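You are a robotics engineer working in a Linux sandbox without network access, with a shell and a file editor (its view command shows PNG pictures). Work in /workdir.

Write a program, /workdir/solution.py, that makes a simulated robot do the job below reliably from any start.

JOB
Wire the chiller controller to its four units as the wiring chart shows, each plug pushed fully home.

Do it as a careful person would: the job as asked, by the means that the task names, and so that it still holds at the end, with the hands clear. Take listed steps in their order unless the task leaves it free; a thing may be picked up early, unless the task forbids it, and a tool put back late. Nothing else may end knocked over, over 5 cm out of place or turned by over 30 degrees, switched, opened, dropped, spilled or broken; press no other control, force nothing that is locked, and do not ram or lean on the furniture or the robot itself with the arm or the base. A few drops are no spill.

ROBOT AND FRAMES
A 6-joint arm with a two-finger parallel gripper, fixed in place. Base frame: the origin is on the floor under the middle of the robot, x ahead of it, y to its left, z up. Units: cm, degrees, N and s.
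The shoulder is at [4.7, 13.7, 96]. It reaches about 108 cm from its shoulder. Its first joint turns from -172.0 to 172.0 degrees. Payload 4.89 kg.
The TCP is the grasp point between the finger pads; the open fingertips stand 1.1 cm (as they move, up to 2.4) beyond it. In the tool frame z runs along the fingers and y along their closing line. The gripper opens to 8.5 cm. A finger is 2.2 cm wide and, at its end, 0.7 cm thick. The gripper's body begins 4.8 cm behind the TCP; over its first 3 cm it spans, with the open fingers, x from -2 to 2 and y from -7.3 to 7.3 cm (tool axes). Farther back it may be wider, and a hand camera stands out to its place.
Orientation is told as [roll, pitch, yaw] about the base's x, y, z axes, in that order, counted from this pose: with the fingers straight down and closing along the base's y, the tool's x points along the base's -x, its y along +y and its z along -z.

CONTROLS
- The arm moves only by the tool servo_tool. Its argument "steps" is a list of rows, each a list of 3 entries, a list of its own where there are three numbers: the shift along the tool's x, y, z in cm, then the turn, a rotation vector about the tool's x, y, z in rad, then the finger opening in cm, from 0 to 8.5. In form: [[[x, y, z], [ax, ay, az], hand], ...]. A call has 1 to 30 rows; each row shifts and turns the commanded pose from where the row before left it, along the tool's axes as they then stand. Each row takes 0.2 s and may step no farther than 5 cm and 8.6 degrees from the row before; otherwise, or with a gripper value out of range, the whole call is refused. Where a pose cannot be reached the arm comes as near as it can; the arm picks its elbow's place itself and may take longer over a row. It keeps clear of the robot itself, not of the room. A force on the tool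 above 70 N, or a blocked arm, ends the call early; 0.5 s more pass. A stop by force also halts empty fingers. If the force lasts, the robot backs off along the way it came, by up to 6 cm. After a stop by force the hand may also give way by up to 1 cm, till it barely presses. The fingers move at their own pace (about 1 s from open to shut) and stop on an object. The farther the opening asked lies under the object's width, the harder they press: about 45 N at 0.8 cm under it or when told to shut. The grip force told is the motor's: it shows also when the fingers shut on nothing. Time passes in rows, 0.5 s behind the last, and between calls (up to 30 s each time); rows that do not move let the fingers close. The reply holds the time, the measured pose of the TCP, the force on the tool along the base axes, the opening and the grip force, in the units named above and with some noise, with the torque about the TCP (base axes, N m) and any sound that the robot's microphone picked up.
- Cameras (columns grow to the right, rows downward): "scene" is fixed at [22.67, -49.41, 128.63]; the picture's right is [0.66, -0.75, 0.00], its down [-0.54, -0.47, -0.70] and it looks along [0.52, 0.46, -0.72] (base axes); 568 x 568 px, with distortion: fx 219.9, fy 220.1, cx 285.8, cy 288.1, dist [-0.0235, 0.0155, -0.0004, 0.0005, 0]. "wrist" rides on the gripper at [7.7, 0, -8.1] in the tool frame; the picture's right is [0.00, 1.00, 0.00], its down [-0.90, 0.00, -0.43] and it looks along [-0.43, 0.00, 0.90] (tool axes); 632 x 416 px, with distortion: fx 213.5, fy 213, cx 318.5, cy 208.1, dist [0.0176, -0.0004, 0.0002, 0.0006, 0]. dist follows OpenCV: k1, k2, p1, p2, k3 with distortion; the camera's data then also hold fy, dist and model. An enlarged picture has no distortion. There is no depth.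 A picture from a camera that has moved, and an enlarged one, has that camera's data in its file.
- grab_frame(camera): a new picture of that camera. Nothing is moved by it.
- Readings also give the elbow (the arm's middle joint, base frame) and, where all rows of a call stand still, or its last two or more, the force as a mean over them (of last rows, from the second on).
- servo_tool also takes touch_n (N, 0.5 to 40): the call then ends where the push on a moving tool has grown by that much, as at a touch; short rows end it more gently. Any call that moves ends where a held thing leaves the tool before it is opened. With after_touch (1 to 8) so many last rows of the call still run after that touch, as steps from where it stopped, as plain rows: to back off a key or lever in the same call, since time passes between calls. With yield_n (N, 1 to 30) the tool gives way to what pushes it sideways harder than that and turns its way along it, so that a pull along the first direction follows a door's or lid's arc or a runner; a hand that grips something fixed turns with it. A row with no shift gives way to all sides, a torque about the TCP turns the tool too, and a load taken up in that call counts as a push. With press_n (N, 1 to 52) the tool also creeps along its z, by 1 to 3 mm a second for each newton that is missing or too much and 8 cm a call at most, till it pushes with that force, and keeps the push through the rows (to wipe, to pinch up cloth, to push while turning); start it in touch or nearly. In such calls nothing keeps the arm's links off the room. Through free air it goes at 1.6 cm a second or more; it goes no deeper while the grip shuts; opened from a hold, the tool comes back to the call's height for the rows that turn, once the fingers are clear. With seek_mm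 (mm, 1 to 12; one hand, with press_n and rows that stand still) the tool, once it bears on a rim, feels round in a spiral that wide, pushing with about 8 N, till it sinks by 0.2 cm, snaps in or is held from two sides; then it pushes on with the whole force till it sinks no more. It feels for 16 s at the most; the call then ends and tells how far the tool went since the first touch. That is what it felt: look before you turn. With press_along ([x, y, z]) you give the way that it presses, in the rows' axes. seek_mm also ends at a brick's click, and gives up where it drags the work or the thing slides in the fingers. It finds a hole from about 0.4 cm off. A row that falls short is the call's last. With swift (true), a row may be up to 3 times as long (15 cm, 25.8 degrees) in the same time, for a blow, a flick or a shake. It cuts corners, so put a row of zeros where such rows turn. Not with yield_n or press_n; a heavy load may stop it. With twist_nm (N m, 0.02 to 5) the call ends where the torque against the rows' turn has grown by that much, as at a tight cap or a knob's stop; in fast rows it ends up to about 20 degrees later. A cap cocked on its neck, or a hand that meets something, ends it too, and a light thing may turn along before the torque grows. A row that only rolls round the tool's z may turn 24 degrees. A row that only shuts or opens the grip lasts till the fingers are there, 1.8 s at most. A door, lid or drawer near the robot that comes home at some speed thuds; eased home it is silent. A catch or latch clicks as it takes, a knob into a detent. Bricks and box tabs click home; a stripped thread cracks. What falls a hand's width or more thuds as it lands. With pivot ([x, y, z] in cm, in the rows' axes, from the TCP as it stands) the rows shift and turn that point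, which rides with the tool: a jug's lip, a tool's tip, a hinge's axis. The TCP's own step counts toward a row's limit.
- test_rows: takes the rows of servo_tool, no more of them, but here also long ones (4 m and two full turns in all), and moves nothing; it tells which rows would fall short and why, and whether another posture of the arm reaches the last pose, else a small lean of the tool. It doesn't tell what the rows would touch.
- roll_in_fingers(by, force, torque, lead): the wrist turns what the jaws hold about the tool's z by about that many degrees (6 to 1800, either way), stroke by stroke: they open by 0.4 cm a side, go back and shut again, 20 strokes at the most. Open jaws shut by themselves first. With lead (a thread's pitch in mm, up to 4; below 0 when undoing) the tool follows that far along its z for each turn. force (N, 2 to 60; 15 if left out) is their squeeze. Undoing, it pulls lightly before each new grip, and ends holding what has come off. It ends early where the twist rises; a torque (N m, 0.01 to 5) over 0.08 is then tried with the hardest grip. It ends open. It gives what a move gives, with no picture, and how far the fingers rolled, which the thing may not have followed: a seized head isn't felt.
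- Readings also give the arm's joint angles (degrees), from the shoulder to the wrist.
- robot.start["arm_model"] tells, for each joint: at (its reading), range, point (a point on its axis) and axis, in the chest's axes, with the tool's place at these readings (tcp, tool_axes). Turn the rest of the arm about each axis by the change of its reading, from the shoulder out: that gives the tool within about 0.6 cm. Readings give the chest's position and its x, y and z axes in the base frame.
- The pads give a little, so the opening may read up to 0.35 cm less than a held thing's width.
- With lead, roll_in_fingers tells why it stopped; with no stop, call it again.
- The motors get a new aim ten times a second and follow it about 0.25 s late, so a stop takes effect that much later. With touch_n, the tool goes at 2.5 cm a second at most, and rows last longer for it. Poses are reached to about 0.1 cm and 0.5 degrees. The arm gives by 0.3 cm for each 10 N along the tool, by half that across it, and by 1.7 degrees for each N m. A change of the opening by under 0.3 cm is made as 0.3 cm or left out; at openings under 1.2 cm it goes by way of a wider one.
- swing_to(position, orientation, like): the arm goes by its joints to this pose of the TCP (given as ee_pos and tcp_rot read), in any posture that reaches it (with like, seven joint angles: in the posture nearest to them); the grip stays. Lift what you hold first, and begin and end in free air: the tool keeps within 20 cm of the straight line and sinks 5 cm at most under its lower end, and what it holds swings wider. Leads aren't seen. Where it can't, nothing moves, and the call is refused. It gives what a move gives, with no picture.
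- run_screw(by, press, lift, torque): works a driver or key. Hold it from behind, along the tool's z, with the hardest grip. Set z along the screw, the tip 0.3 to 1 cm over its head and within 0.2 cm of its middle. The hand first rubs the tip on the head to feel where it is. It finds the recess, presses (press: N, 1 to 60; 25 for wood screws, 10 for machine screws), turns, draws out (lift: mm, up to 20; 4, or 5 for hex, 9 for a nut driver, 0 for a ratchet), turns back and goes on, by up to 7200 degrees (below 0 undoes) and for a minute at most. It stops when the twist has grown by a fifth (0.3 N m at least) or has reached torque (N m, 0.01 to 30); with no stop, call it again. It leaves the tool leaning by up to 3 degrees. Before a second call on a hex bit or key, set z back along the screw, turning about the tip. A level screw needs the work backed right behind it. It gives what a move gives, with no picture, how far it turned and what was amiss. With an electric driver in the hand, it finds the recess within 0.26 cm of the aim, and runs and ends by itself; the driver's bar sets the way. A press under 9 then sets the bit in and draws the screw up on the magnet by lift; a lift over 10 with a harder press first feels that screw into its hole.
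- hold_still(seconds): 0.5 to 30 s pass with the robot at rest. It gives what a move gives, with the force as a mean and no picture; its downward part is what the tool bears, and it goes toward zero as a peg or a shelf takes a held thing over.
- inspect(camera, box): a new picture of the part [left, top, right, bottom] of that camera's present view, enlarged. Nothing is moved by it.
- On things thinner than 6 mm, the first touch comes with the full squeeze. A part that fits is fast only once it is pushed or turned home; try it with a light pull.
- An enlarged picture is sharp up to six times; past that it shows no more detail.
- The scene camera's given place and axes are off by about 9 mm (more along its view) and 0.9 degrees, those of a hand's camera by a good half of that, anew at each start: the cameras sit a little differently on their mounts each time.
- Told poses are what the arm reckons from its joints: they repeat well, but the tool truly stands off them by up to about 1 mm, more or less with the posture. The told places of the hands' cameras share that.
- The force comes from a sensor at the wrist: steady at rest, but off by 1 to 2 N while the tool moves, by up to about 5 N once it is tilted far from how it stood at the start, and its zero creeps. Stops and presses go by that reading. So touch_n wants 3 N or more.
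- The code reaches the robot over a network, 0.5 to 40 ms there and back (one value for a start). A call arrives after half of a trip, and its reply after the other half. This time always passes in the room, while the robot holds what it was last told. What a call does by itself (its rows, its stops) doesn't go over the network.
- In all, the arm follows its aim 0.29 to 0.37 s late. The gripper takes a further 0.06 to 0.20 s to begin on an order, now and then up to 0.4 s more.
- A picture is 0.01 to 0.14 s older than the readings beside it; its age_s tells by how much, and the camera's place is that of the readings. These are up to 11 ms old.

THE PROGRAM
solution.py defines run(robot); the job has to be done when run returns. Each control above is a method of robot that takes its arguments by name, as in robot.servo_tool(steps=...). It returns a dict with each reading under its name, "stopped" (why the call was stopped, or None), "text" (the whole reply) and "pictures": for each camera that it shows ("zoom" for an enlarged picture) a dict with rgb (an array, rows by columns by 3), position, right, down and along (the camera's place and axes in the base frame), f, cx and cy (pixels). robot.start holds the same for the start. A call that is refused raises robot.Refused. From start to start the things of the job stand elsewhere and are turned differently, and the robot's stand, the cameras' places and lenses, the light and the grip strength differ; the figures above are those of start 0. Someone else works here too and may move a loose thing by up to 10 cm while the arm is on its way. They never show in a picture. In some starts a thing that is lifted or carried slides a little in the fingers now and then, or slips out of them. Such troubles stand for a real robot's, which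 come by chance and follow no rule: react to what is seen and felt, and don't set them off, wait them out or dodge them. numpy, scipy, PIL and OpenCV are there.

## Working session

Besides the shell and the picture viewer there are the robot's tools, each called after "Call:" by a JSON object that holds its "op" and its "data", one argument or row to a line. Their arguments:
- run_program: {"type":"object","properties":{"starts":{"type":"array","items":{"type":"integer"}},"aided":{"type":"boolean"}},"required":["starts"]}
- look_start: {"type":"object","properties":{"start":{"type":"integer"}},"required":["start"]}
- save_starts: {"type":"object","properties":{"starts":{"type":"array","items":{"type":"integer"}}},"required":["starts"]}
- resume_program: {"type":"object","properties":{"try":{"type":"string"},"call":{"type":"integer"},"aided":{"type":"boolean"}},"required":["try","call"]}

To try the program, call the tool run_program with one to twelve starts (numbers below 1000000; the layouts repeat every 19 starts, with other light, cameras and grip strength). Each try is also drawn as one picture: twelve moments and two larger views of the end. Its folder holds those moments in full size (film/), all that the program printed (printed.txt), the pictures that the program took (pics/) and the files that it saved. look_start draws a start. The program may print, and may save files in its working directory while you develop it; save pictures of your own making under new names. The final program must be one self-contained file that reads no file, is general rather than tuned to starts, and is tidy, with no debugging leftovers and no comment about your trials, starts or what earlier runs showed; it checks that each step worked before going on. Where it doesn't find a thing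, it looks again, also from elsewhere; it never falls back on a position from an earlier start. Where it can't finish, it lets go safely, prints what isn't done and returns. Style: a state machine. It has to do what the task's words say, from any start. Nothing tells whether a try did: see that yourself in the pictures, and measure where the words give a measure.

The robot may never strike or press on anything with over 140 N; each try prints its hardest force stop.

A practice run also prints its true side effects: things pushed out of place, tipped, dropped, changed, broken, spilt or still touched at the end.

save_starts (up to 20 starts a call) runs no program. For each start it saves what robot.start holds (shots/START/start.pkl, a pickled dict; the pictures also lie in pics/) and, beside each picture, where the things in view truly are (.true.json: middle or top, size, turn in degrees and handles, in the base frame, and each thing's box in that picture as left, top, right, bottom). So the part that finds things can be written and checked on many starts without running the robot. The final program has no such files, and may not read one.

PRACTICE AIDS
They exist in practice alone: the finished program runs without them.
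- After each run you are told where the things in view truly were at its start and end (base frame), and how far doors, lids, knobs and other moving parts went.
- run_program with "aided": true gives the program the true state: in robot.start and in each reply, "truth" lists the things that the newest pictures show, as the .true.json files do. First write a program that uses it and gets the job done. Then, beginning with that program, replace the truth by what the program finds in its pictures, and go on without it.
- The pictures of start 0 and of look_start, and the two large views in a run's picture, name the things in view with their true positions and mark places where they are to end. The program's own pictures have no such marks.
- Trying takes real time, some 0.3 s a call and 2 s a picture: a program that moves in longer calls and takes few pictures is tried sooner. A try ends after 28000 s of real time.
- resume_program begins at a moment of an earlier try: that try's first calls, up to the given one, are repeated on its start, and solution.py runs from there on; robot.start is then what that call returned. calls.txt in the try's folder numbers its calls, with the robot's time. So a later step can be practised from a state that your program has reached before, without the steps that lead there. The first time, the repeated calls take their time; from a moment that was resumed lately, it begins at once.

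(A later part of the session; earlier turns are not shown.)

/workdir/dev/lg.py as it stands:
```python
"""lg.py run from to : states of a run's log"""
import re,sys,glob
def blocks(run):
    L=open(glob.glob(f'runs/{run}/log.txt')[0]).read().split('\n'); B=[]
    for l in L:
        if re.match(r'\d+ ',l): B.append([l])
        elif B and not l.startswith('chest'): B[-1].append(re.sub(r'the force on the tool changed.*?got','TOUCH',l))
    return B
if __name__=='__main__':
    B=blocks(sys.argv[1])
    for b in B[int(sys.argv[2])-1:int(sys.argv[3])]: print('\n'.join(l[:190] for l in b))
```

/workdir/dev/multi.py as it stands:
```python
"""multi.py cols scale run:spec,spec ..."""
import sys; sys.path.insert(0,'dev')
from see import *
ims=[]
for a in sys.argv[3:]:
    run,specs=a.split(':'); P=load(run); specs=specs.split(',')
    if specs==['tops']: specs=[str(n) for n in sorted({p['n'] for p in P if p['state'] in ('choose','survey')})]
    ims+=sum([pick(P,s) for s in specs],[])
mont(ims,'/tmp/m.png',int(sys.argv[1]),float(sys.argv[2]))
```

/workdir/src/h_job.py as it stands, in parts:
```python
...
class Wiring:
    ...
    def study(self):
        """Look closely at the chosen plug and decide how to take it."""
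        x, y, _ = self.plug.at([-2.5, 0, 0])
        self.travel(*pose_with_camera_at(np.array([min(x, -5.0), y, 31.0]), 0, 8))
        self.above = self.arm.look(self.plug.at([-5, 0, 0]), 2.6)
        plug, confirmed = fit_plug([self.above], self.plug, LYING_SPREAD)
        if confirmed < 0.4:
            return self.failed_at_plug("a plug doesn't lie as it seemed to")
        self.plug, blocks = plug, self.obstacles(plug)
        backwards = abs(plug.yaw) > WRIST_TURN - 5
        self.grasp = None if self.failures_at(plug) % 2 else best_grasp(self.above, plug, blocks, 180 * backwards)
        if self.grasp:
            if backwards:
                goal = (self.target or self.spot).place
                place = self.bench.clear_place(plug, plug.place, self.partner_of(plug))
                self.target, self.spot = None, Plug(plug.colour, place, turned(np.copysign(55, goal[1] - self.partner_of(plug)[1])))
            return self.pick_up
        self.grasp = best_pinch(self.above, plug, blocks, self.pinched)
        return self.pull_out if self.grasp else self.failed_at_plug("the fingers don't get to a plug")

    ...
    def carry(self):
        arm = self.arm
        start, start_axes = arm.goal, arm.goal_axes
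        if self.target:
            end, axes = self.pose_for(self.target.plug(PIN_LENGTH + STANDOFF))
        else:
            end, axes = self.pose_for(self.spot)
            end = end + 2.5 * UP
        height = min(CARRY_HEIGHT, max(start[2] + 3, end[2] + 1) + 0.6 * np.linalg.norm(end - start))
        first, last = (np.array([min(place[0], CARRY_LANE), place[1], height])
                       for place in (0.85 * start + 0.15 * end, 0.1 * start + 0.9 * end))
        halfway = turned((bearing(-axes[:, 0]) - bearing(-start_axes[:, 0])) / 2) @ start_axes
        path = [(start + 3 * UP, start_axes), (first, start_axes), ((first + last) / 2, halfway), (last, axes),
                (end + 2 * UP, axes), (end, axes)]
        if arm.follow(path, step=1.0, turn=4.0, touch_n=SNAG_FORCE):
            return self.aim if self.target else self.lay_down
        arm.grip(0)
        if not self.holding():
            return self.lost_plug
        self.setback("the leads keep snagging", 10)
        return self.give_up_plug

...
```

Call:
{"op": "run_program", "data": {
  "starts": [18,1,7,2,14,6],
  "aided": true
}}

```text
start 18: the program ran to its end; ended at 840 s after 433 calls; force stops 0; side effects: none; picture: runs/012_start18/film.png
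truly, at the start (base frame, cm): red lead middle [43.0, -39.3, 74.3]; red plug middle [56.1, -39.2, 74.8], turned -103.0 degrees; red plug middle [54.8, -45.1, 74.8], turned -103.0 degrees; blue lead middle [64.6, -13.8, 74.3]; blue plug middle [72.5, -24.2, 74.8], turned -156.0 degrees; blue plug middle [67.0, -26.7, 74.8], turned -156.0 degrees; yellow lead middle [81.7, -3.4, 74.3]; yellow plug middle [93.3, -11.0, 74.8], turned -129.0 degrees; yellow plug middle [87.6, -14.0, 74.8], turned -131.0 degrees; green lead middle [74.1, -7.7, 74.3]; green plug middle [83.2, -16.9, 74.8], turned -145.0 degrees; green plug middle [78.4, -20.2, 74.8], turned -150.0 degrees
truly, at the end (base frame, cm): red lead middle [73.8, -17.9, 75.2]; red plug middle [90.5, -17.0, 77.0], turned -135.0 degrees; red plug middle [73.1, -34.3, 77.0], turned -135.0 degrees; blue lead middle [81.5, -11.1, 75.2]; blue plug middle [98.9, -8.5, 77.0], turned -134.0 degrees; blue plug middle [79.3, -28.1, 77.0], turned -136.0 degrees; yellow lead middle [66.2, -25.6, 75.3]; yellow plug middle [82.4, -25.0, 77.0], turned -135.0 degrees; yellow plug middle [65.0, -42.4, 77.0], turned -135.0 degrees; green lead middle [59.2, -33.6, 75.2]; green plug middle [76.2, -31.3, 77.0], turned -134.0 degrees; green plug middle [56.5, -50.9, 77.0], turned -135.0 degrees; wiring chart middle [95.4, -47.3, 87.3], turned -131.0 degrees; cracked impeller middle [133.4, -3.3, 75.4], turned -135.0 degrees; scrap tray middle [123.1, 19.0, 75.5], turned -135.0 degrees
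CHECK 0.01/1.0 0.04/1.0 0.03/1.0 -0.01/1.0 0.04/1.0 0.07/1.0 0.05/1.0 0.06/0.9
PUSH 9 24 17 15 12 25 16 20
SUMMARY filled 8 {"the plugs can't be laid clear": 1} cpu 13

start 1: the program ran to its end; ended at 882 s after 456 calls; force stops 0; side effects: none; picture: runs/012_start1/film.png
truly, at the start (base frame, cm): red lead middle [48.7, -38.1, 74.3]; red plug middle [54.1, -50.1, 74.8], turned -169.0 degrees; red plug middle [48.2, -51.2, 74.8], turned -169.0 degrees; blue lead middle [58.6, -27.6, 74.5]; blue plug middle [66.5, -38.1, 74.8], turned -157.0 degrees; blue plug middle [60.9, -40.4, 74.8], turned -151.0 degrees; yellow lead middle [72.6, -20.1, 74.3]; yellow plug middle [85.7, -20.8, 74.8], turned -106.0 degrees; yellow plug middle [84.0, -26.6, 74.8], turned -106.0 degrees; green lead middle [58.8, -25.4, 74.5]; green plug middle [71.9, -24.9, 74.8], turned -101.0 degrees; green plug middle [70.7, -30.6, 74.9], turned -100.0 degrees
truly, at the end (base frame, cm): red lead middle [69.1, -25.9, 75.9]; red plug middle [86.9, -20.5, 77.0], turned -135.0 degrees; red plug middle [69.5, -37.9, 77.0], turned -135.0 degrees; blue lead middle [77.7, -16.3, 75.0]; blue plug middle [95.3, -12.1, 77.0], turned -132.0 degrees; blue plug middle [75.8, -31.6, 77.0], turned -136.0 degrees; yellow lead middle [65.8, -28.6, 75.2]; yellow plug middle [78.9, -28.5, 77.0], turned -135.0 degrees; yellow plug middle [61.5, -45.9, 77.1], turned -136.0 degrees; green lead middle [58.3, -36.1, 75.5]; green plug middle [72.6, -34.8, 77.0], turned -135.0 degrees; cracked impeller middle [129.9, -6.8, 75.4], turned -135.0 degrees; scrap tray middle [119.6, 15.5, 75.5], turned -135.0 degrees
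CHECK 0.01/1.0 -0.01/1.0 -0.02/1.0 0.00/1.0 -0.01/1.0 0.01/1.0 -0.01/1.0 0.01/1.0
PUSH 17 24 18 19 11 18 23 20
SUMMARY filled 8 {"the plugs don't sit right in the fingers": 1, "the plugs can't be laid clear": 1} cpu 15

start 7: the program ran to its end; ended at 888 s after 452 calls; force stops 0; side effects: none; picture: runs/012_start7/film.png
truly, at the start (base frame, cm): red lead middle [34.6, -38.0, 74.3]; red plug middle [46.0, -44.5, 74.8], turned -133.0 degrees; red plug middle [41.9, -48.9, 74.8], turned -133.0 degrees; blue lead middle [55.9, -24.5, 74.4]; blue plug middle [64.2, -34.2, 74.8], turned -159.0 degrees; blue plug middle [58.6, -36.3, 74.8], turned -159.0 degrees; yellow lead middle [75.9, 0.1, 74.3]; yellow plug middle [88.0, -4.9, 74.8], turned -126.0 degrees; yellow plug middle [84.5, -9.8, 74.8], turned -126.0 degrees; green lead middle [49.0, -18.2, 74.3]; green plug middle [61.8, -20.6, 74.8], turned -114.0 degrees; green plug middle [59.4, -26.1, 74.8], turned -114.0 degrees
truly, at the end (base frame, cm): red lead middle [63.1, -21.4, 75.5]; red plug middle [79.9, -20.5, 77.0], turned -136.0 degrees; red plug middle [62.5, -37.9, 77.0], turned -135.0 degrees; blue lead middle [70.4, -20.3, 76.1]; blue plug middle [88.3, -12.1, 77.0], turned -133.0 degrees; blue plug middle [68.7, -31.7, 77.0], turned -135.0 degrees; yellow lead middle [55.3, -29.2, 75.4]; yellow plug middle [71.8, -28.6, 77.0], turned -134.0 degrees; yellow plug middle [54.4, -45.9, 77.0], turned -136.0 degrees; green lead middle [54.2, -36.8, 76.2]; green plug middle [65.6, -34.8, 77.0], turned -135.0 degrees; green plug middle [46.0, -54.3, 77.0], turned -138.0 degrees; cracked impeller middle [122.8, -6.8, 75.4], turned -135.0 degrees; scrap tray middle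 [112.5, 15.5, 75.5], turned -135.0 degrees; wiring chart middle [84.8, -51.2, 87.3], turned -139.0 degrees
CHECK 0.01/1.0 0.04/1.0 0.01/1.0 0.02/1.0 0.03/1.0 -0.01/1.0 -0.00/1.0 0.02/1.0
PUSH 14 16 16 17 11 22 20 24
SUMMARY filled 8 {"the plugs can't be laid clear": 1} cpu 14

start 2: the program ran to its end; ended at 842 s after 432 calls; force stops 0; side effects: none; picture: runs/012_start2/film.png
truly, at the start (base frame, cm): red lead middle [40.7, -28.9, 74.3]; red plug middle [45.1, -41.3, 74.8], turned -173.0 degrees; red plug middle [39.1, -41.9, 74.8], turned -174.0 degrees; blue lead middle [44.1, -42.2, 74.3]; blue plug middle [57.3, -42.3, 74.8], turned -105.0 degrees; blue plug middle [55.7, -48.1, 74.8], turned -105.0 degrees; yellow lead middle [66.9, -12.3, 74.3]; yellow plug middle [79.9, -12.8, 74.8], turned -105.0 degrees; yellow plug middle [78.3, -18.6, 74.8], turned -105.0 degrees; green lead middle [58.7, -28.1, 74.3]; green plug middle [68.6, -36.7, 74.8], turned -144.0 degrees; green plug middle [63.7, -40.1, 74.8], turned -144.0 degrees
truly, at the end (base frame, cm): red lead middle [63.2, -28.5, 75.1]; red plug middle [79.9, -27.6, 77.0], turned -135.0 degrees; red plug middle [62.5, -45.0, 77.0], turned -135.0 degrees; blue lead middle [71.0, -21.6, 75.2]; blue plug middle [88.3, -19.1, 76.9], turned -135.0 degrees; blue plug middle [68.7, -38.7, 77.0], turned -136.0 degrees; yellow lead middle [55.2, -36.4, 75.3]; yellow plug middle [71.8, -35.6, 76.9], turned -135.0 degrees; yellow plug middle [54.4, -53.0, 77.0], turned -136.0 degrees; green lead middle [48.9, -44.1, 75.2]; green plug middle [65.6, -41.9, 77.0], turned -135.0 degrees; green plug middle [46.0, -61.5, 77.0], turned -136.0 degrees; cracked impeller middle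 [122.8, -13.9, 75.4], turned -135.0 degrees; scrap tray middle [112.5, 8.4, 75.5], turned -135.0 degrees; wiring chart middle [81.6, -61.1, 87.3], turned -128.0 degrees
CHECK 0.01/1.0 0.02/1.0 0.00/1.0 0.04/1.0 0.01/1.0 -0.00/1.0 0.04/1.0 -0.05/1.0
PUSH 15 17 11 18 16 23 12 17
SUMMARY filled 8 {"the plugs can't be laid clear": 1} cpu 14

start 14: the program ran to its end; ended at 1030 s after 528 calls; force stops 0; side effects: none; picture: runs/012_start14/film.png
truly, at the start (base frame, cm): red lead middle [39.4, -39.5, 74.3]; red plug middle [46.5, -50.5, 74.8], turned -161.0 degrees; red plug middle [40.8, -52.5, 74.8], turned -161.0 degrees; blue lead middle [56.5, -26.3, 74.3]; blue plug middle [62.6, -37.8, 74.8], turned -165.0 degrees; blue plug middle [56.8, -39.4, 74.8], turned -165.0 degrees; yellow lead middle [65.9, -18.9, 74.6]; yellow plug middle [78.2, -19.6, 74.8], turned -106.0 degrees; yellow plug middle [78.1, -25.1, 74.8], turned -114.0 degrees; green lead middle [64.4, -22.1, 74.6]; green plug middle [74.2, -30.7, 74.8], turned -150.0 degrees; green plug middle [69.1, -34.2, 74.8], turned -139.0 degrees
truly, at the end (base frame, cm): red lead middle [63.4, -28.2, 75.3]; red plug middle [79.8, -27.6, 77.0], turned -134.0 degrees; red plug middle [62.5, -44.9, 76.9], turned -136.0 degrees; blue lead middle [70.8, -22.9, 75.2]; blue plug middle [88.3, -19.1, 77.0], turned -134.0 degrees; blue plug middle [68.7, -38.7, 76.9], turned -135.0 degrees; yellow lead middle [55.8, -36.0, 75.0]; yellow plug middle [71.7, -35.6, 76.9], turned -134.0 degrees; green lead middle [49.0, -43.9, 75.2]; green plug middle [65.6, -41.8, 77.0], turned -135.0 degrees; cracked impeller middle [122.8, -13.8, 75.4], turned -135.0 degrees; scrap tray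 middle [112.5, 8.4, 75.5], turned -135.0 degrees; wiring chart middle [82.2, -60.4, 87.3], turned -130.0 degrees
CHECK 0.07/1.0 0.05/1.0 -0.08/1.0 0.01/1.0 -0.01/1.0 -0.04/1.0 0.05/1.0 0.05/1.0
PUSH 21 13 21 13 13 12 15 17
SUMMARY filled 8 {"the plugs can't be laid clear": 5, "the fingers don't get to a plug": 1} cpu 20

start 6: the program ran to its end; ended at 1141 s after 603 calls; force stops 0; side effects: none; picture: runs/012_start6/film.png
truly, at the start (base frame, cm): red lead middle [33.7, -53.1, 74.3]; red plug middle [43.0, -62.4, 74.8], turned -148.0 degrees; red plug middle [37.9, -65.5, 74.8], turned -148.0 degrees; blue lead middle [46.3, -44.6, 74.3]; blue plug middle [57.3, -51.7, 74.8], turned -136.0 degrees; blue plug middle [53.0, -55.9, 74.8], turned -136.0 degrees; yellow lead middle [64.2, -22.1, 74.5]; yellow plug middle [77.1, -23.7, 74.8], turned -111.0 degrees; yellow plug middle [75.3, -29.4, 74.9], turned -113.0 degrees; green lead middle [69.4, -25.0, 74.3]; green plug middle [74.4, -37.1, 74.8], turned -172.0 degrees; green plug middle [68.4, -37.9, 74.8], turned -170.0 degrees
truly, at the end (base frame, cm): red lead middle [62.7, -35.8, 75.3]; red plug middle [79.8, -34.6, 77.0], turned -134.0 degrees; red plug middle [62.4, -52.0, 76.9], turned -135.0 degrees; blue lead middle [70.1, -31.8, 75.5]; blue plug middle [88.3, -26.2, 77.0], turned -134.0 degrees; blue plug middle [68.6, -45.8, 77.0], turned -132.0 degrees; yellow lead middle [59.5, -42.3, 75.6]; yellow plug middle [71.7, -42.7, 77.0], turned -133.0 degrees; yellow plug middle [54.5, -60.0, 77.0], turned -137.0 degrees; green lead middle [49.0, -50.9, 75.3]; green plug middle [65.6, -48.9, 77.0], turned -135.0 degrees; green plug middle [46.0, -68.5, 77.0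], turned -137.0 degrees; cracked impeller middle [122.8, -20.9, 75.4], turned -135.0 degrees; scrap tray middle [112.5, 1.3, 75.5], turned -135.0 degrees
CHECK 0.01/1.0 0.03/1.0 -0.06/1.0 0.05/1.0 -0.08/1.0 -0.04/1.0 0.01/1.0 0.02/1.0
PUSH 19 22 18 21 21 20 20 19
SUMMARY filled 8 {'the plugs keep slipping out of the fingers': 1, "the fingers don't get to a plug": 1, "the plugs can't be laid clear": 3, "a plug doesn't lie as it seemed to": 11} cpu 26
```

```bash
cd /workdir && cat > dev/cyc.py <<'EOF'
"""cyc.py run... : one line per survey cycle"""
import sys,re; sys.path.insert(0,'dev')
from lg import blocks
def cycles(run):
    out=[];cur=None
    for b in blocks(run):
        n,name=b[0].split()[:2]
        if name=='survey': cur=[n]; out.append(cur)
        if cur is None: cur=[n]; out.append(cur)
        txt='\n'.join(b[1:])
        if name=='choose':
            m=re.search(r'-> (\S+) (\[.*?\]|None) (\S+)',txt)
            if m: cur.append(re.sub(r',\d\.\d\d\|','|',m[1])+('>S%.0f'%float(m[2].strip('[]').split()[1]) if m[2]!='None' else '>'+re.sub(r',\d\.\d\d\|','|',m[3])))
        elif name in('pull_out','give_up_plug','lost_plug','reseat','haul'): cur.append(name.upper())
        if name=='study':
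            m=re.search(r"'lean': (\d+), 'twist': (\S+), 'floor': (\S+), 'opening': (\d\.\d)",txt)
            if m and m.groups()!=('20','0','0.2','3.2'): cur.append('g'+'/'.join(m.groups()))
        if name=='aim':
            m=re.search(r'conf (\S+) d \[(.*?)\] \[(.*?)\]',txt)
            if m:
                d=[float(x) for x in m[2].split()]; r=[float(x) for x in m[3].split()]
                if float(m[1])<.75 or max(map(abs,d))>.25 or max(map(abs,r))>3.5: cur.append(f'aim[{m[1]} {d} {r}]')
        for l in b[1:]:
            if 'SETBACK' in l and 'laid clear' not in l: cur.append('!'+l.split('SETBACK ')[1][:26])
            if l.startswith('   !') and 'snap' not in l and name not in('lay_down',): cur.append(f"{name}:{'TOUCH' if 'TOUCH' in l else l.split(None,2)[2][:60]}")
            if l.startswith('   width') and name=='pick_up' and abs(float(l.split()[1])-1.6)>.04: cur.append('w'+l.split()[1])
    return out
if __name__=='__main__':
    odd='-o' in sys.argv
    for run in sys.argv[1:]:
        if run=='-o': continue
        C=cycles(run); print('==',run,len(C),'cycles')
        for c in C:
            if len(c)>(2 if odd else 1) and not (odd and len(c)==3 and c[2][0] in 'gw'): print('  ',' '.join(c))
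EOF
python3 dev/cyc.py 012_start6 012_start14; python3 dev/cyc.py -o 012_start18 012_start1 012_start7 012_start2
```

```text
== 012_start6 32 cycles
   5 g(-7.3,7.5|-34,0)>g(-8.4,9.8|-30,-0)
   12 b(-5.5,-16.0|0,-0)>b(-7.0,-21.6|0,0)
   19 y(-9.0,18.6|14,0)>y(-12.0,-1.4|-20,-0) g20/0/0.55/3.2
   26 y(-11.1,23.6|29,0)>S7
   36 y(-11.6,-2.0|-29,1)>S-18
   46 b(-5.4,-10.1|-2,-0)>b(-14.4,8.2|20,0)
   53 b(-6.3,-21.6|-32,0)>S2
   63 b(-13.1,9.5|54,-0)>S30
   73 r(-8.0,-27.8|-13,0)>r(-17.6,-0.6|20,0)
   80 r(-9.3,-33.3|-41,0)>S-7
   90 r(-17.1,1.4|59,0)>S18
   100 g(-8.3,9.6|-29,1)>g(-13.6,-11.0|-20,-0) g20/0/0.55/3.2 carry:stopped in row 7: the held thing left the tool; the commande LOST_PLUG !the plugs keep slipping ou
   107 g(-4.2,10.5|-23,-0)>S-30 g20/0/0.55/3.2 pick_up:TOUCH !the fingers don't get to a
   112 g(-4.2,10.5|-23,-0)>S-30 g10/0/0.08/2.2 PULL_OUT
   117 g(-7.3,11.9|-21,0)>g(-13.8,-11.0|-20,-0) g20/22/0.2/3.2
   124 g(-13.3,-11.3|-61,-1)>S-30 aim[0.74 [0.25, -0.04, 0.0] [-0.4, 9.9, -0.4]]
   134 g(-3.0,9.5|84,-0)>S-2 g10/-20/0.08/2.9 PULL_OUT pull_out:TOUCH
   139 g(-8.4,9.4|81,0)>S-2 g10/-20/0.08/2.9 !a plug doesn't lie as it s
   143 g(-8.4,9.4|81,0)>S-2 g10/-20/0.08/2.9 !a plug doesn't lie as it s
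   147 g(-8.4,9.4|81,0)>S-2 g10/-20/0.08/2.9 !a plug doesn't lie as it s
   151 g(-8.4,9.4|82,0)>S-2 g10/-20/0.08/2.9 !a plug doesn't lie as it s
   155 g(-8.4,9.4|81,0)>S-2 g10/-20/0.08/2.9 !a plug doesn't lie as it s
   159 g(-8.4,9.4|82,0)>S-2 g10/-20/0.08/2.9 !a plug doesn't lie as it s
   163 g(-8.4,9.4|81,0)>S-2 g10/-20/0.08/2.9 !a plug doesn't lie as it s
   167 g(-8.4,9.4|81,0)>S-2 g10/-20/0.08/2.9 !a plug doesn't lie as it s
   171 g(-8.4,9.4|81,0)>S-2 g10/-20/0.08/2.9 !a plug doesn't lie as it s
   175 g(-8.4,9.4|81,0)>S-2 g10/-20/0.08/2.9 !a plug doesn't lie as it s
   179 g(-8.4,9.4|81,0)>S-2 g10/-20/0.08/2.9 !a plug doesn't lie as it s
   183 g(-8.4,9.4|82,0)>S-2 g10/0/0.08/2.2 PULL_OUT pull_out:TOUCH
   188 g(-10.8,6.6|85,-0)>S-2
   198 g(-10.8,6.7|84,-0)>None
== 012_start14 22 cycles
   5 g(-4.4,5.7|-3,-0)>g(-8.6,9.2|-3,-0)
   12 y(-4.6,18.4|24,-0)>y(-13.2,-1.0|-20,-0)
   19 g(-9.5,7.4|8,0)>g(-8.6,8.8|8,0)
   26 y(-8.2,22.5|34,0)>S7
   36 y(-11.8,-0.6|-34,-0)>S-18 g20/0/0.55/3.2
   46 b(-6.6,-1.5|-30,0)>b(-10.6,17.2|20,0)
   53 b(-9.1,-7.1|-18,0)>S2
   63 b(-6.9,13.3|53,0)>S30 g10/-20/0.08/2.9 PULL_OUT pull_out:TOUCH
   68 b(-6.5,13.0|50,0)>S30 g10/-20/0.08/2.9 PULL_OUT pull_out:TOUCH
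   73 b(-6.2,12.7|49,0)>S30 g10/20/0.08/2.9 PULL_OUT
   78 b(-21.7,17.6|22,-0)>S30 g20/0/0.55/3.2
   88 r(-8.9,-21.9|-26,0)>r(-11.6,-0.4|20,0)
   95 r(-11.4,-27.3|-38,1)>S-7
   105 r(-11.4,-0.2|26,0)>S18
   115 g(-8.5,8.8|10,0)>g(-8.2,-10.4|-20,-0)
   122 g(-0.6,11.2|-29,-0)>S-2 g10/0/0.08/2.2 PULL_OUT
   127 g(-6.4,11.2|-29,0)>S-2
   137 g(-6.3,-8.3|-49,-0)>S-30 g33/0/0.55/2.5 pick_up:TOUCH !the fingers don't get to a
   142 g(-6.4,-8.3|-47,-0)>S-30 g10/0/0.08/2.2 PULL_OUT
   147 g(-15.3,-9.6|-11,-1)>S-30 g20/0/0.55/3.2 aim[0.72 [0.11, 0.03, -0.05] [-0.5, -0.3, -0.1]]
   157 g(-15.2,-9.4|-13,-1)>None
== 012_start18 16 cycles
   73 g(2.8,11.6|7,-1)>S-2 g10/0/0.08/2.2 PULL_OUT
   78 g(-5.5,5.2|-14,-0)>S-2 aim[0.65 [0.5, 0.07, 0.15] [-0.1, -0.5, -0.8]]
   88 g(-10.0,-10.7|-59,-0)>S-30 aim[0.70 [0.21, 0.06, -0.03] [-0.5, 2.4, -0.1]]
== 012_start1 17 cycles
   29 g(-10.2,-9.7|-5,-0)>S-30 aim[0.74 [0.14, 0.05, -0.05] [-0.3, 0.7, -0.3]]
   56 b(-7.6,7.8|62,0)>S30 g20/0/0.55/3.2 aim[0.57 [-0.05, 0.05, 0.0] [0.0, 0.3, 0.1]] !the plugs don't sit right  GIVE_UP_PLUG
   65 b(-6.6,26.8|32,0)>S30 aim[0.94 [0.12, 0.05, -0.01] [0.2, 9.3, -0.1]]
   75 y(0.7,11.6|29,-0)>y(-12.2,-0.6|-20,-0) g10/0/0.08/2.2 PULL_OUT
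   97 y(-9.0,-0.2|-40,-0)>S-18 aim[0.88 [0.31, 0.04, 0.11] [-0.1, 11.6, -0.1]]
== 012_start7 17 cycles
   80 b(-1.9,-5.7|41,-0)>S2 g10/0/0.08/2.2 PULL_OUT
== 012_start2 16 cycles
   46 g(-2.9,3.6|-21,-0)>S-2 aim[0.74 [0.05, 0.05, -0.09] [-0.1, -0.5, 0.1]]
   100 b(4.0,-11.7|-5,-0)>S2 g10/0/0.08/2.2 PULL_OUT
   115 b(-7.9,7.9|39,0)>S30 g20/0/0.55/3.2 aim[0.93 [0.47, 0.11, 0.1] [-0.1, -1.7, 0.3]]
```

```bash
cd /workdir && python3 dev/multi.py 4 0.56 012_start6:100,107,124,134,136,139,141,185 012_start14:63,65,115,122 012_start18:66,73 012_start2:93,100; python3 dev/lg.py 012_start6 102 104;  python3 dev/lg.py 012_start6 128 131 | grep -v gap; python3 dev/lg.py 012_start1 101 103 | head -12;  python3 dev/lg.py 012_start18 82 83
```

```text
102 study call 333 t 663.0
   fit g(-8.3,9.7,0.83|-29,1) conf 0.96 d [-0.02  0.06 -0.01] [-0.8 -0.3  0.2] err [-0.06 -0.01  0.08] yaw -0 tilt 90
    g(-8.3,9.7,0.83|-29,1) {'front': 0.9, 'lean': 20, 'twist': 0, 'floor': 0.55, 'opening': 3.2}
103 pick_up call 335 t 666.8
   fit g(-8.3,9.7,0.88|-29,-1) conf 0.99 d [-0.01 -0.01  0.05] [-1.   1.8 -0.1] err [-0.08 -0.01  0.13] yaw -0 tilt 90
   width 1.63 41.0 F [0.63 1.42 1.02] off [-0.04 -0.01  0.04]
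104 carry call 341 t 677.2
   ! 342 stopped in row 7: the held thing left the tool; the commanded pose is now the measured one None [1.7, 0.6, 0.2]
   width 0.0 33.4 F [ 0.9   1.54 -0.36] off [-0.01  0.01 -0.05]
   F [ 0.9   1.54 -0.36] off [-0.01  0.01 -0.05]
128 carry call 408 t 814.9
   F [2.1  1.42 0.06] off [-0.02  0.04  0.04]
129 aim call 410 t 830.4
   fit g(-4.0,-30.0,3.06|-0,-10) conf 0.74 d [ 0.25 -0.04  0.  ] [-0.4  9.9 -0.4] err [ 0.27 -0.07 -0.17] yaw -0 tilt 78
   socket seen [-0.   -0.01 -0.02]
130 enter call 411 t 830.4
131 push_home call 413 t 834.1
   ! 422 None snap [-11.0, 12.1, -0.4]
101 carry call 333 t 636.5
   F [-0.15  1.75  0.53] off [-0.04  0.05 -0.05]
102 aim call 335 t 651.8
   fit y(-4.0,-17.9,3.08|-0,-12) conf 0.88 d [0.31 0.04 0.11] [-0.1 11.6 -0.1] err [ 0.33  0.11 -0.22] yaw -0 tilt 76
   socket seen [-0.    0.01 -0.02]
103 enter call 336 t 651.8
      gap 1.42 F [-0.5   2.51  1.49] yz [-0.02 -0.03] w 1.58 
      gap 0.78 F [-0.51  2.66  0.72] yz [-0.   -0.01] w 1.58 
82 carry call 278 t 538.4
   F [ 0.11 -0.4  -0.88] off [-0.04  0.01  0.11]
83 aim call 279 t 548.7
   fit g(-3.8,-2.1,3.26|-1,1) conf 0.65 d [0.5  0.07 0.15] [-0.1 -0.5 -0.8] err [-0.14  0.04  0.11] yaw -1 tilt 93
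   socket seen [0. 0. 0.]
```

View /tmp/m.png

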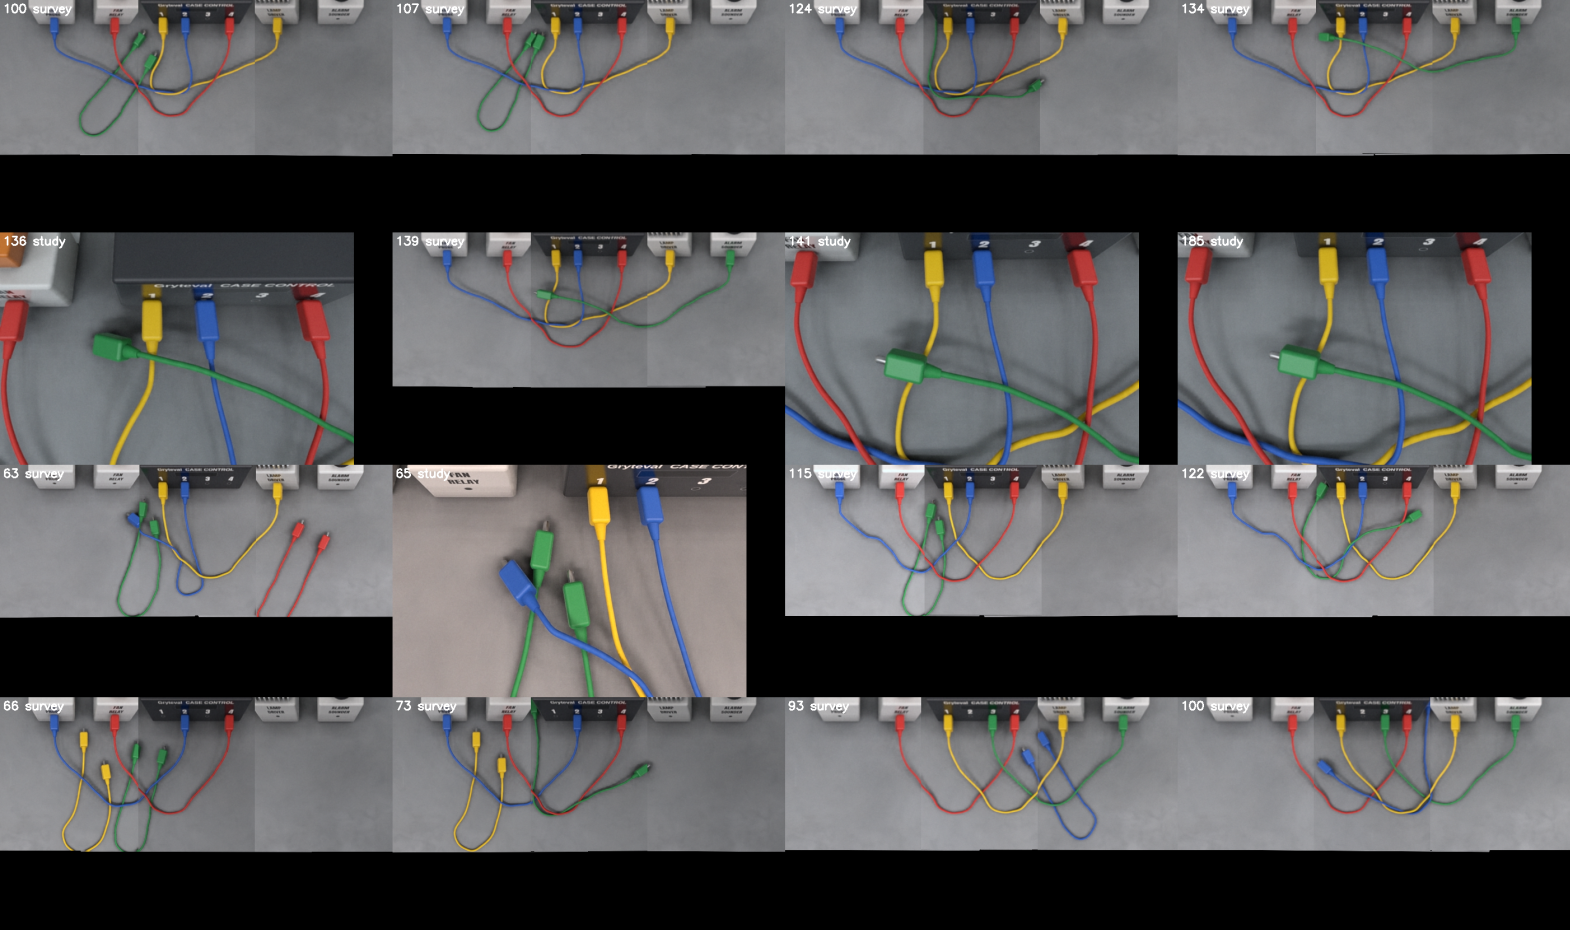

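```bash
cd /workdir && ls src dev runs && wc -l src/*.py && cat src/a_head.py src/b_view.py src/c_arm.py
```

```text
dev:
base.py
build.sh
cal0.py
cyc.py
geo.py
hue.py
ik.py
inhand.py
lg.py
mont.py
multi.py
plugdim.py
see.py
t1.py
tops.py

runs:
002_start1
003_start0
004_start0
005_start0
006_start0
007_start13
007_start2
008_start1
008_start12
008_start14
008_start17
008_start18
008_start5
008_start6
008_start7
008_start8
009_start18
010_start1
010_start18
010_start2
010_start7
011_start18
012_start1
012_start14
012_start18
012_start2
012_start6
012_start7

src:
a_head.py
b_view.py
c_arm.py
d_equipment.py
e_chart.py
f_plugs.py
g_grasps.py
h_job.py
t_survey.py
z_debug.py
   91 src/a_head.py
   88 src/b_view.py
  122 src/c_arm.py
   97 src/d_equipment.py
   85 src/e_chart.py
  163 src/f_plugs.py
  232 src/g_grasps.py
  494 src/h_job.py
   44 src/t_survey.py
   85 src/z_debug.py
 1501 total
"""Wire the chiller controller to its four units as the wiring chart shows.

The hand camera finds the controller, is calibrated on its ports, and reads the
chart and the units' labels. Then the plugs are fitted one by one: choose, grasp,
carry, aim, push home, release. At the end every plug is looked at once more.

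Once the controller is found, everything is in the bench frame: the origin is on
the bench under the middle of the controller's front, x runs into the sockets,
y to the left and z up. Lengths are in cm, forces in N and angles in degrees.
"""
import itertools
from collections import Counter
from functools import cache, cached_property

import cv2
import numpy as np
from scipy.optimize import least_squares, linear_sum_assignment
from scipy.spatial.transform import Rotation

AHEAD, LEFT, UP = np.eye(3)

# The hand, in the tool frame.
CAMERA_PLACE = np.array([7.7, 0.0, -8.1])
CAMERA_SIGHT = np.array([-0.43, 0.0, 0.903])
PICTURE_SIZE = np.array([632, 416])
FINGER_ROW = 235
WIDE_OPEN = 8.5
FINGER_LENGTH = 2.4
WRIST_TURN = 140.0
GIVE = 0.03

# The equipment.
ROUGH_BENCH_HEIGHT = 75.0
REACH = 115.0
CONTROLLER_SIZE = np.array([8.0, 19.0, 9.6])
UNIT_SIZE = np.array([7.5, 8.0, 8.0])
UNIT_FITTING_HEIGHT = 17.0
CHART_BLOCK = (9.0, 25.0), (-22.0, 22.0), 27.0
PORT_PITCH = 4.4
SOCKET_HEIGHT = 3.0
HUE_BANDS = {"red": (-14, 13), "yellow": (39, 68), "green": (110, 165), "blue": (208, 238)}

# A plug, about the middle of its body, with x towards the pin.
BODY_HALF = np.array([1.5, 0.8, 0.85])
BODY_ROUNDING = 0.3
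PIN_LENGTH = 0.95
CONE_LENGTH = 1.2
CONE_RADII = (0.48, 0.3)
CABLE_LENGTH = 42.0
SLACK_SPAN = 27.0

# How far a plug may be from a guess, along and about its own axes.
LYING_SPREAD = (0.6, 0.6, 0.03, 1.0, 1.0, 15.0)
RESTING_SPREAD = (0.4, 0.4, 0.2, 5.0, 5.0, 8.0)
HELD_SPREAD = (0.15, 0.15, 0.08, 1.0, 3.0, 1.5)
SEATED_SPREAD = (0.5, 0.1, 0.03, 5.0, 1.0, 2.0)

# Carrying and pushing.
CARRY_LANE = -10.0
CARRY_HEIGHT = 13.0
STANDOFF = 1.8
SNAG_FORCE = 6.0
HARDEST_PUSH = 46.0


class Trouble(Exception):
    """The job cannot go on."""


def turned(yaw=0.0, pitch=0.0, roll=0.0):
    """Axes turned left by yaw, nose up by pitch and about their x by roll."""
    return Rotation.from_euler("xyz", [roll, -pitch, yaw], degrees=True).as_matrix()


def hand_axes(yaw=0.0, lean=0.0):
    """Tool axes with the fingers down, the camera facing yaw and the hand leaning back."""
    return turned(yaw, lean) @ np.diag([-1.0, 1.0, -1.0])


def bearing(vector):
    return float(np.degrees(np.arctan2(vector[1], vector[0])))


def wrapped(angle):
    return (angle + 180.0) % 360.0 - 180.0


def disc(diameter):
    size = int(round(diameter)) | 1
    return cv2.getStructuringElement(cv2.MORPH_ELLIPSE, (size, size))


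class View:
    """A picture with its camera, corrected for the mount's error and set in a frame."""

    def __init__(self, picture, origin=np.zeros(3), frame=np.eye(3), mount=np.zeros(6), white=np.ones(3)):
        told = np.column_stack([picture[key] for key in ("right", "down", "along")])
        told = frame.T @ Rotation.from_matrix(told).as_matrix()
        self.picture = picture
        self.eye = frame.T @ (picture["position"] - origin) + told @ mount[:3]
        self.axes = told @ Rotation.from_rotvec(mount[3:]).as_matrix()
        self.focal = np.array([picture["f"], picture.get("fy", picture["f"])])
        self.centre = np.array([picture["cx"], picture["cy"]])
        self.dist = np.array(picture.get("dist", np.zeros(5)), float)
        self.white = white

    @cached_property
    def rgb(self):
        return (self.picture["rgb"] / self.white).astype(np.float32)

    @cached_property
    def grey(self):
        return self.rgb.mean(axis=2)

    def project(self, points):
        local = (np.asarray(points) - self.eye) @ self.axes
        depth = np.maximum(local[..., 2], 1e-3)
        x, y = np.clip(local[..., 0] / depth, -2.5, 2.5), np.clip(local[..., 1] / depth, -2.5, 2.5)
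        k1, k2, p1, p2, _ = self.dist
        r = x * x + y * y
        gain = 1 + k1 * r + k2 * r * r
        bent = (x * gain + 2 * p1 * x * y + p2 * (r + 2 * x * x),
                y * gain + 2 * p2 * x * y + p1 * (r + 2 * y * y))
        return np.stack(bent, axis=-1) * self.focal + self.centre

    def meet(self, pixels, axis, level):
        """Where the pixels' rays meet the plane on which the given coordinate equals level."""
        flat = (np.reshape(pixels, (-1, 1, 2)) - self.centre) / self.focal
        flat = cv2.undistortPoints(flat, np.eye(3), self.dist).reshape(-1, 2)
        rays = np.column_stack([flat, np.ones(len(flat))]) @ self.axes.T
        runs = (level - self.eye[axis]) / rays[:, axis]
        return self.eye + rays * np.where(runs > 0, runs, 1e4)[:, None]

    def sample(self, image, points, outside=0.0):
        return sampled(image, self.project(points), outside)

    def shows(self, point, margin=12):
        pixel = self.project(point)
        return bool(np.all(pixel > margin) and np.all(pixel < PICTURE_SIZE - margin))

    def colour_masks(self, least):
        hue, saturation, value = cv2.split(cv2.cvtColor(cv2.GaussianBlur(self.rgb, (0, 0), 0.6), cv2.COLOR_RGB2HSV))
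        hue = (hue + 30) % 360 - 30
        vivid = (saturation > least) & (saturation * value > 22)
        return {colour: (vivid & (hue > low) & (hue < high)).astype(np.float32)
                for colour, (low, high) in HUE_BANDS.items()}

    @cached_property
    def masks(self):
        return self.colour_masks(0.36)

    @cached_property
    def vividness(self):
        """For each colour, a picture of how strongly it shows."""
        masks = self.colour_masks(0.3)
        anything, chroma = sum(masks.values()), np.ptp(self.rgb, axis=2)
        return {colour: cv2.GaussianBlur(chroma * cv2.dilate(mask, disc(5)) * (anything == mask), (0, 0), 0.8)
                for colour, mask in masks.items()}


def sampled(image, pixels, outside=0.0):
    pixels = pixels.astype(np.float32)
    return cv2.remap(image, pixels[..., 0], pixels[..., 1], cv2.INTER_LINEAR, borderValue=outside)


def plane_grid(middle, across, down, half_width, half_height, step):
    """Points of a plane, laid out like the pixels of a picture."""
    columns, rows = (np.arange(-round(half / step), round(half / step) + 1) * step
                     for half in (half_width, half_height))
    return middle + columns[None, :, None] * across + rows[:, None, None] * down


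def white_of(picture):
    """The colour that grey things have in this camera."""
    pixels = picture["rgb"].reshape(-1, 3).astype(float)
    top = pixels.max(axis=1)
    greys = pixels[(np.ptp(pixels, axis=1) < 0.25 * top) & (top > 50) & (top < 245)]
    return np.median(greys / greys.mean(axis=1, keepdims=True), axis=0) if len(greys) else np.ones(3)


class Arm:
    """Moves the hand to poses of the working frame and takes pictures in it."""

    def __init__(self, robot):
        self.robot = robot
        self.reading = robot.start
        self.origin, self.frame = np.zeros(3), np.eye(3)
        self.mount = np.zeros(6)
        self.white = white_of(robot.start["pictures"]["wrist"])
        self.opening = min(float(self.reading["width"]), WIDE_OPEN)
        self.goal, self.goal_axes = self.place, self.axes
        self.lens = robot.start["pictures"]["wrist"]

    def set_frame(self, origin, yaw):
        """Work in a frame that is given in the present one."""
        turn = turned(yaw)
        self.goal, self.goal_axes = turn.T @ (self.goal - origin), turn.T @ self.goal_axes
        self.origin, self.frame = self.origin + self.frame @ origin, self.frame @ turn

    @property
    def place(self):
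        return self.frame.T @ (np.array(self.reading["ee_pos"]) - self.origin)

    @property
    def axes(self):
        roll, pitch, yaw = self.reading["tcp_rot"]
        return self.frame.T @ turned(yaw, -pitch, roll) @ hand_axes()

    @property
    def force(self):
        return self.frame.T @ np.array(self.reading.get("mean force", self.reading["force"]))

    @property
    def width(self):
        return self.reading["width"]

    def rows_through(self, poses, step, turn):
        rows, place, axes = [], self.goal, self.goal_axes
        for next_place, next_axes in poses:
            spin = Rotation.from_matrix(axes.T @ next_axes).as_rotvec()
            count = max(np.linalg.norm(next_place - place) / step, np.degrees(np.linalg.norm(spin)) / turn)
            count = max(1, int(np.ceil(count)))
            shift = (next_place - place) / count
            for _ in range(count):
                row = [(axes.T @ shift).tolist(), (spin / count).tolist(), self.opening]
                place, axes = place + shift, axes @ Rotation.from_rotvec(spin / count).as_matrix()
                rows.append((row, place, axes))
        return rows

    def still_row(self):
        return [[0.0, 0.0, 0.0], [0.0, 0.0, 0.0], self.opening]

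    def follow(self, poses, step=4.0, turn=7.0, rest=2, **options):
        """Go through the poses in straight lines. False if the move was stopped."""
        rows = self.rows_through(poses, step, turn)
        for first in range(0, len(rows), 28):
            part = rows[first:first + 28]
            pause = [self.still_row()] * (rest if first + 28 >= len(rows) else 0)
            self.reading = self.robot.servo_tool(steps=[row for row, _, _ in part] + pause, **options)
            self.goal, self.goal_axes = part[-1][1:]
            if self.reading["stopped"]:
                self.goal, self.goal_axes = self.place, self.axes
                return False
        return True

    def move(self, place, axes=None, **options):
        return self.follow([(place, self.goal_axes if axes is None else axes)], **options)

    def reach(self, place, axes, within=0.3, **options):
        """Go to a pose in free air, and make up for what the arm fell short by. False if it was stopped."""
        for _ in range(2):
            self.goal, self.goal_axes = self.place, self.axes
            if not self.move(place, axes, **options):
                return False
            if self.is_at(place, axes, within):
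                break
        return True

    def is_at(self, place, axes, within):
        askew = np.degrees(Rotation.from_matrix(axes.T @ self.axes).magnitude())
        return np.linalg.norm(self.place - place) < within and askew < 1.0 + 2 * within

    def grip(self, opening):
        self.opening = float(opening)
        self.reading = self.robot.servo_tool(steps=[self.still_row()] * 3)

    def seek(self, direction):
        """Feel round for a hole while pressing lightly in that direction."""
        self.reading = self.robot.servo_tool(steps=[self.still_row()] * 3, press_n=9, seek_mm=5,
                                             press_along=(self.axes.T @ direction).tolist())
        self.goal, self.goal_axes = self.place - GIVE * self.force, self.axes

    def heard(self, sound):
        return sound in str(self.reading.get("heard"))

    def view(self, picture):
        return View(picture, self.origin, self.frame, self.mount, self.white)

    def look(self, point=None, zoom=1.0):
        """A hand camera picture, enlarged round the point if one is given."""
        if point is None:
            return self.view(self.robot.grab_frame(camera="wrist")["pictures"]["wrist"])
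        sight = self.frame @ self.axes
        camera = dict(self.lens, position=self.origin + self.frame @ self.place + sight @ CAMERA_PLACE,
                      right=sight[:, 1], along=sight @ CAMERA_SIGHT, down=np.cross(sight @ CAMERA_SIGHT, sight[:, 1]))
        half = PICTURE_SIZE / zoom / 2
        middle = np.clip(self.view(camera).project(point), half, PICTURE_SIZE - half)
        box = [int(round(edge)) for edge in (*(middle - half), *(middle + half))]
        return self.view(self.robot.inspect(camera="wrist", box=box)["pictures"]["zoom"])


def pose_facing(point, distance, yaw=0.0, lean=20.0):
    """The hand's pose that has the point in the middle of the camera's picture."""
    axes = hand_axes(yaw, lean)
    return point - axes @ (CAMERA_PLACE + distance * CAMERA_SIGHT), axes


def pose_with_camera_at(eye, yaw=0.0, lean=0.0):
    axes = hand_axes(yaw, lean)
    return eye - axes @ CAMERA_PLACE, axes
```

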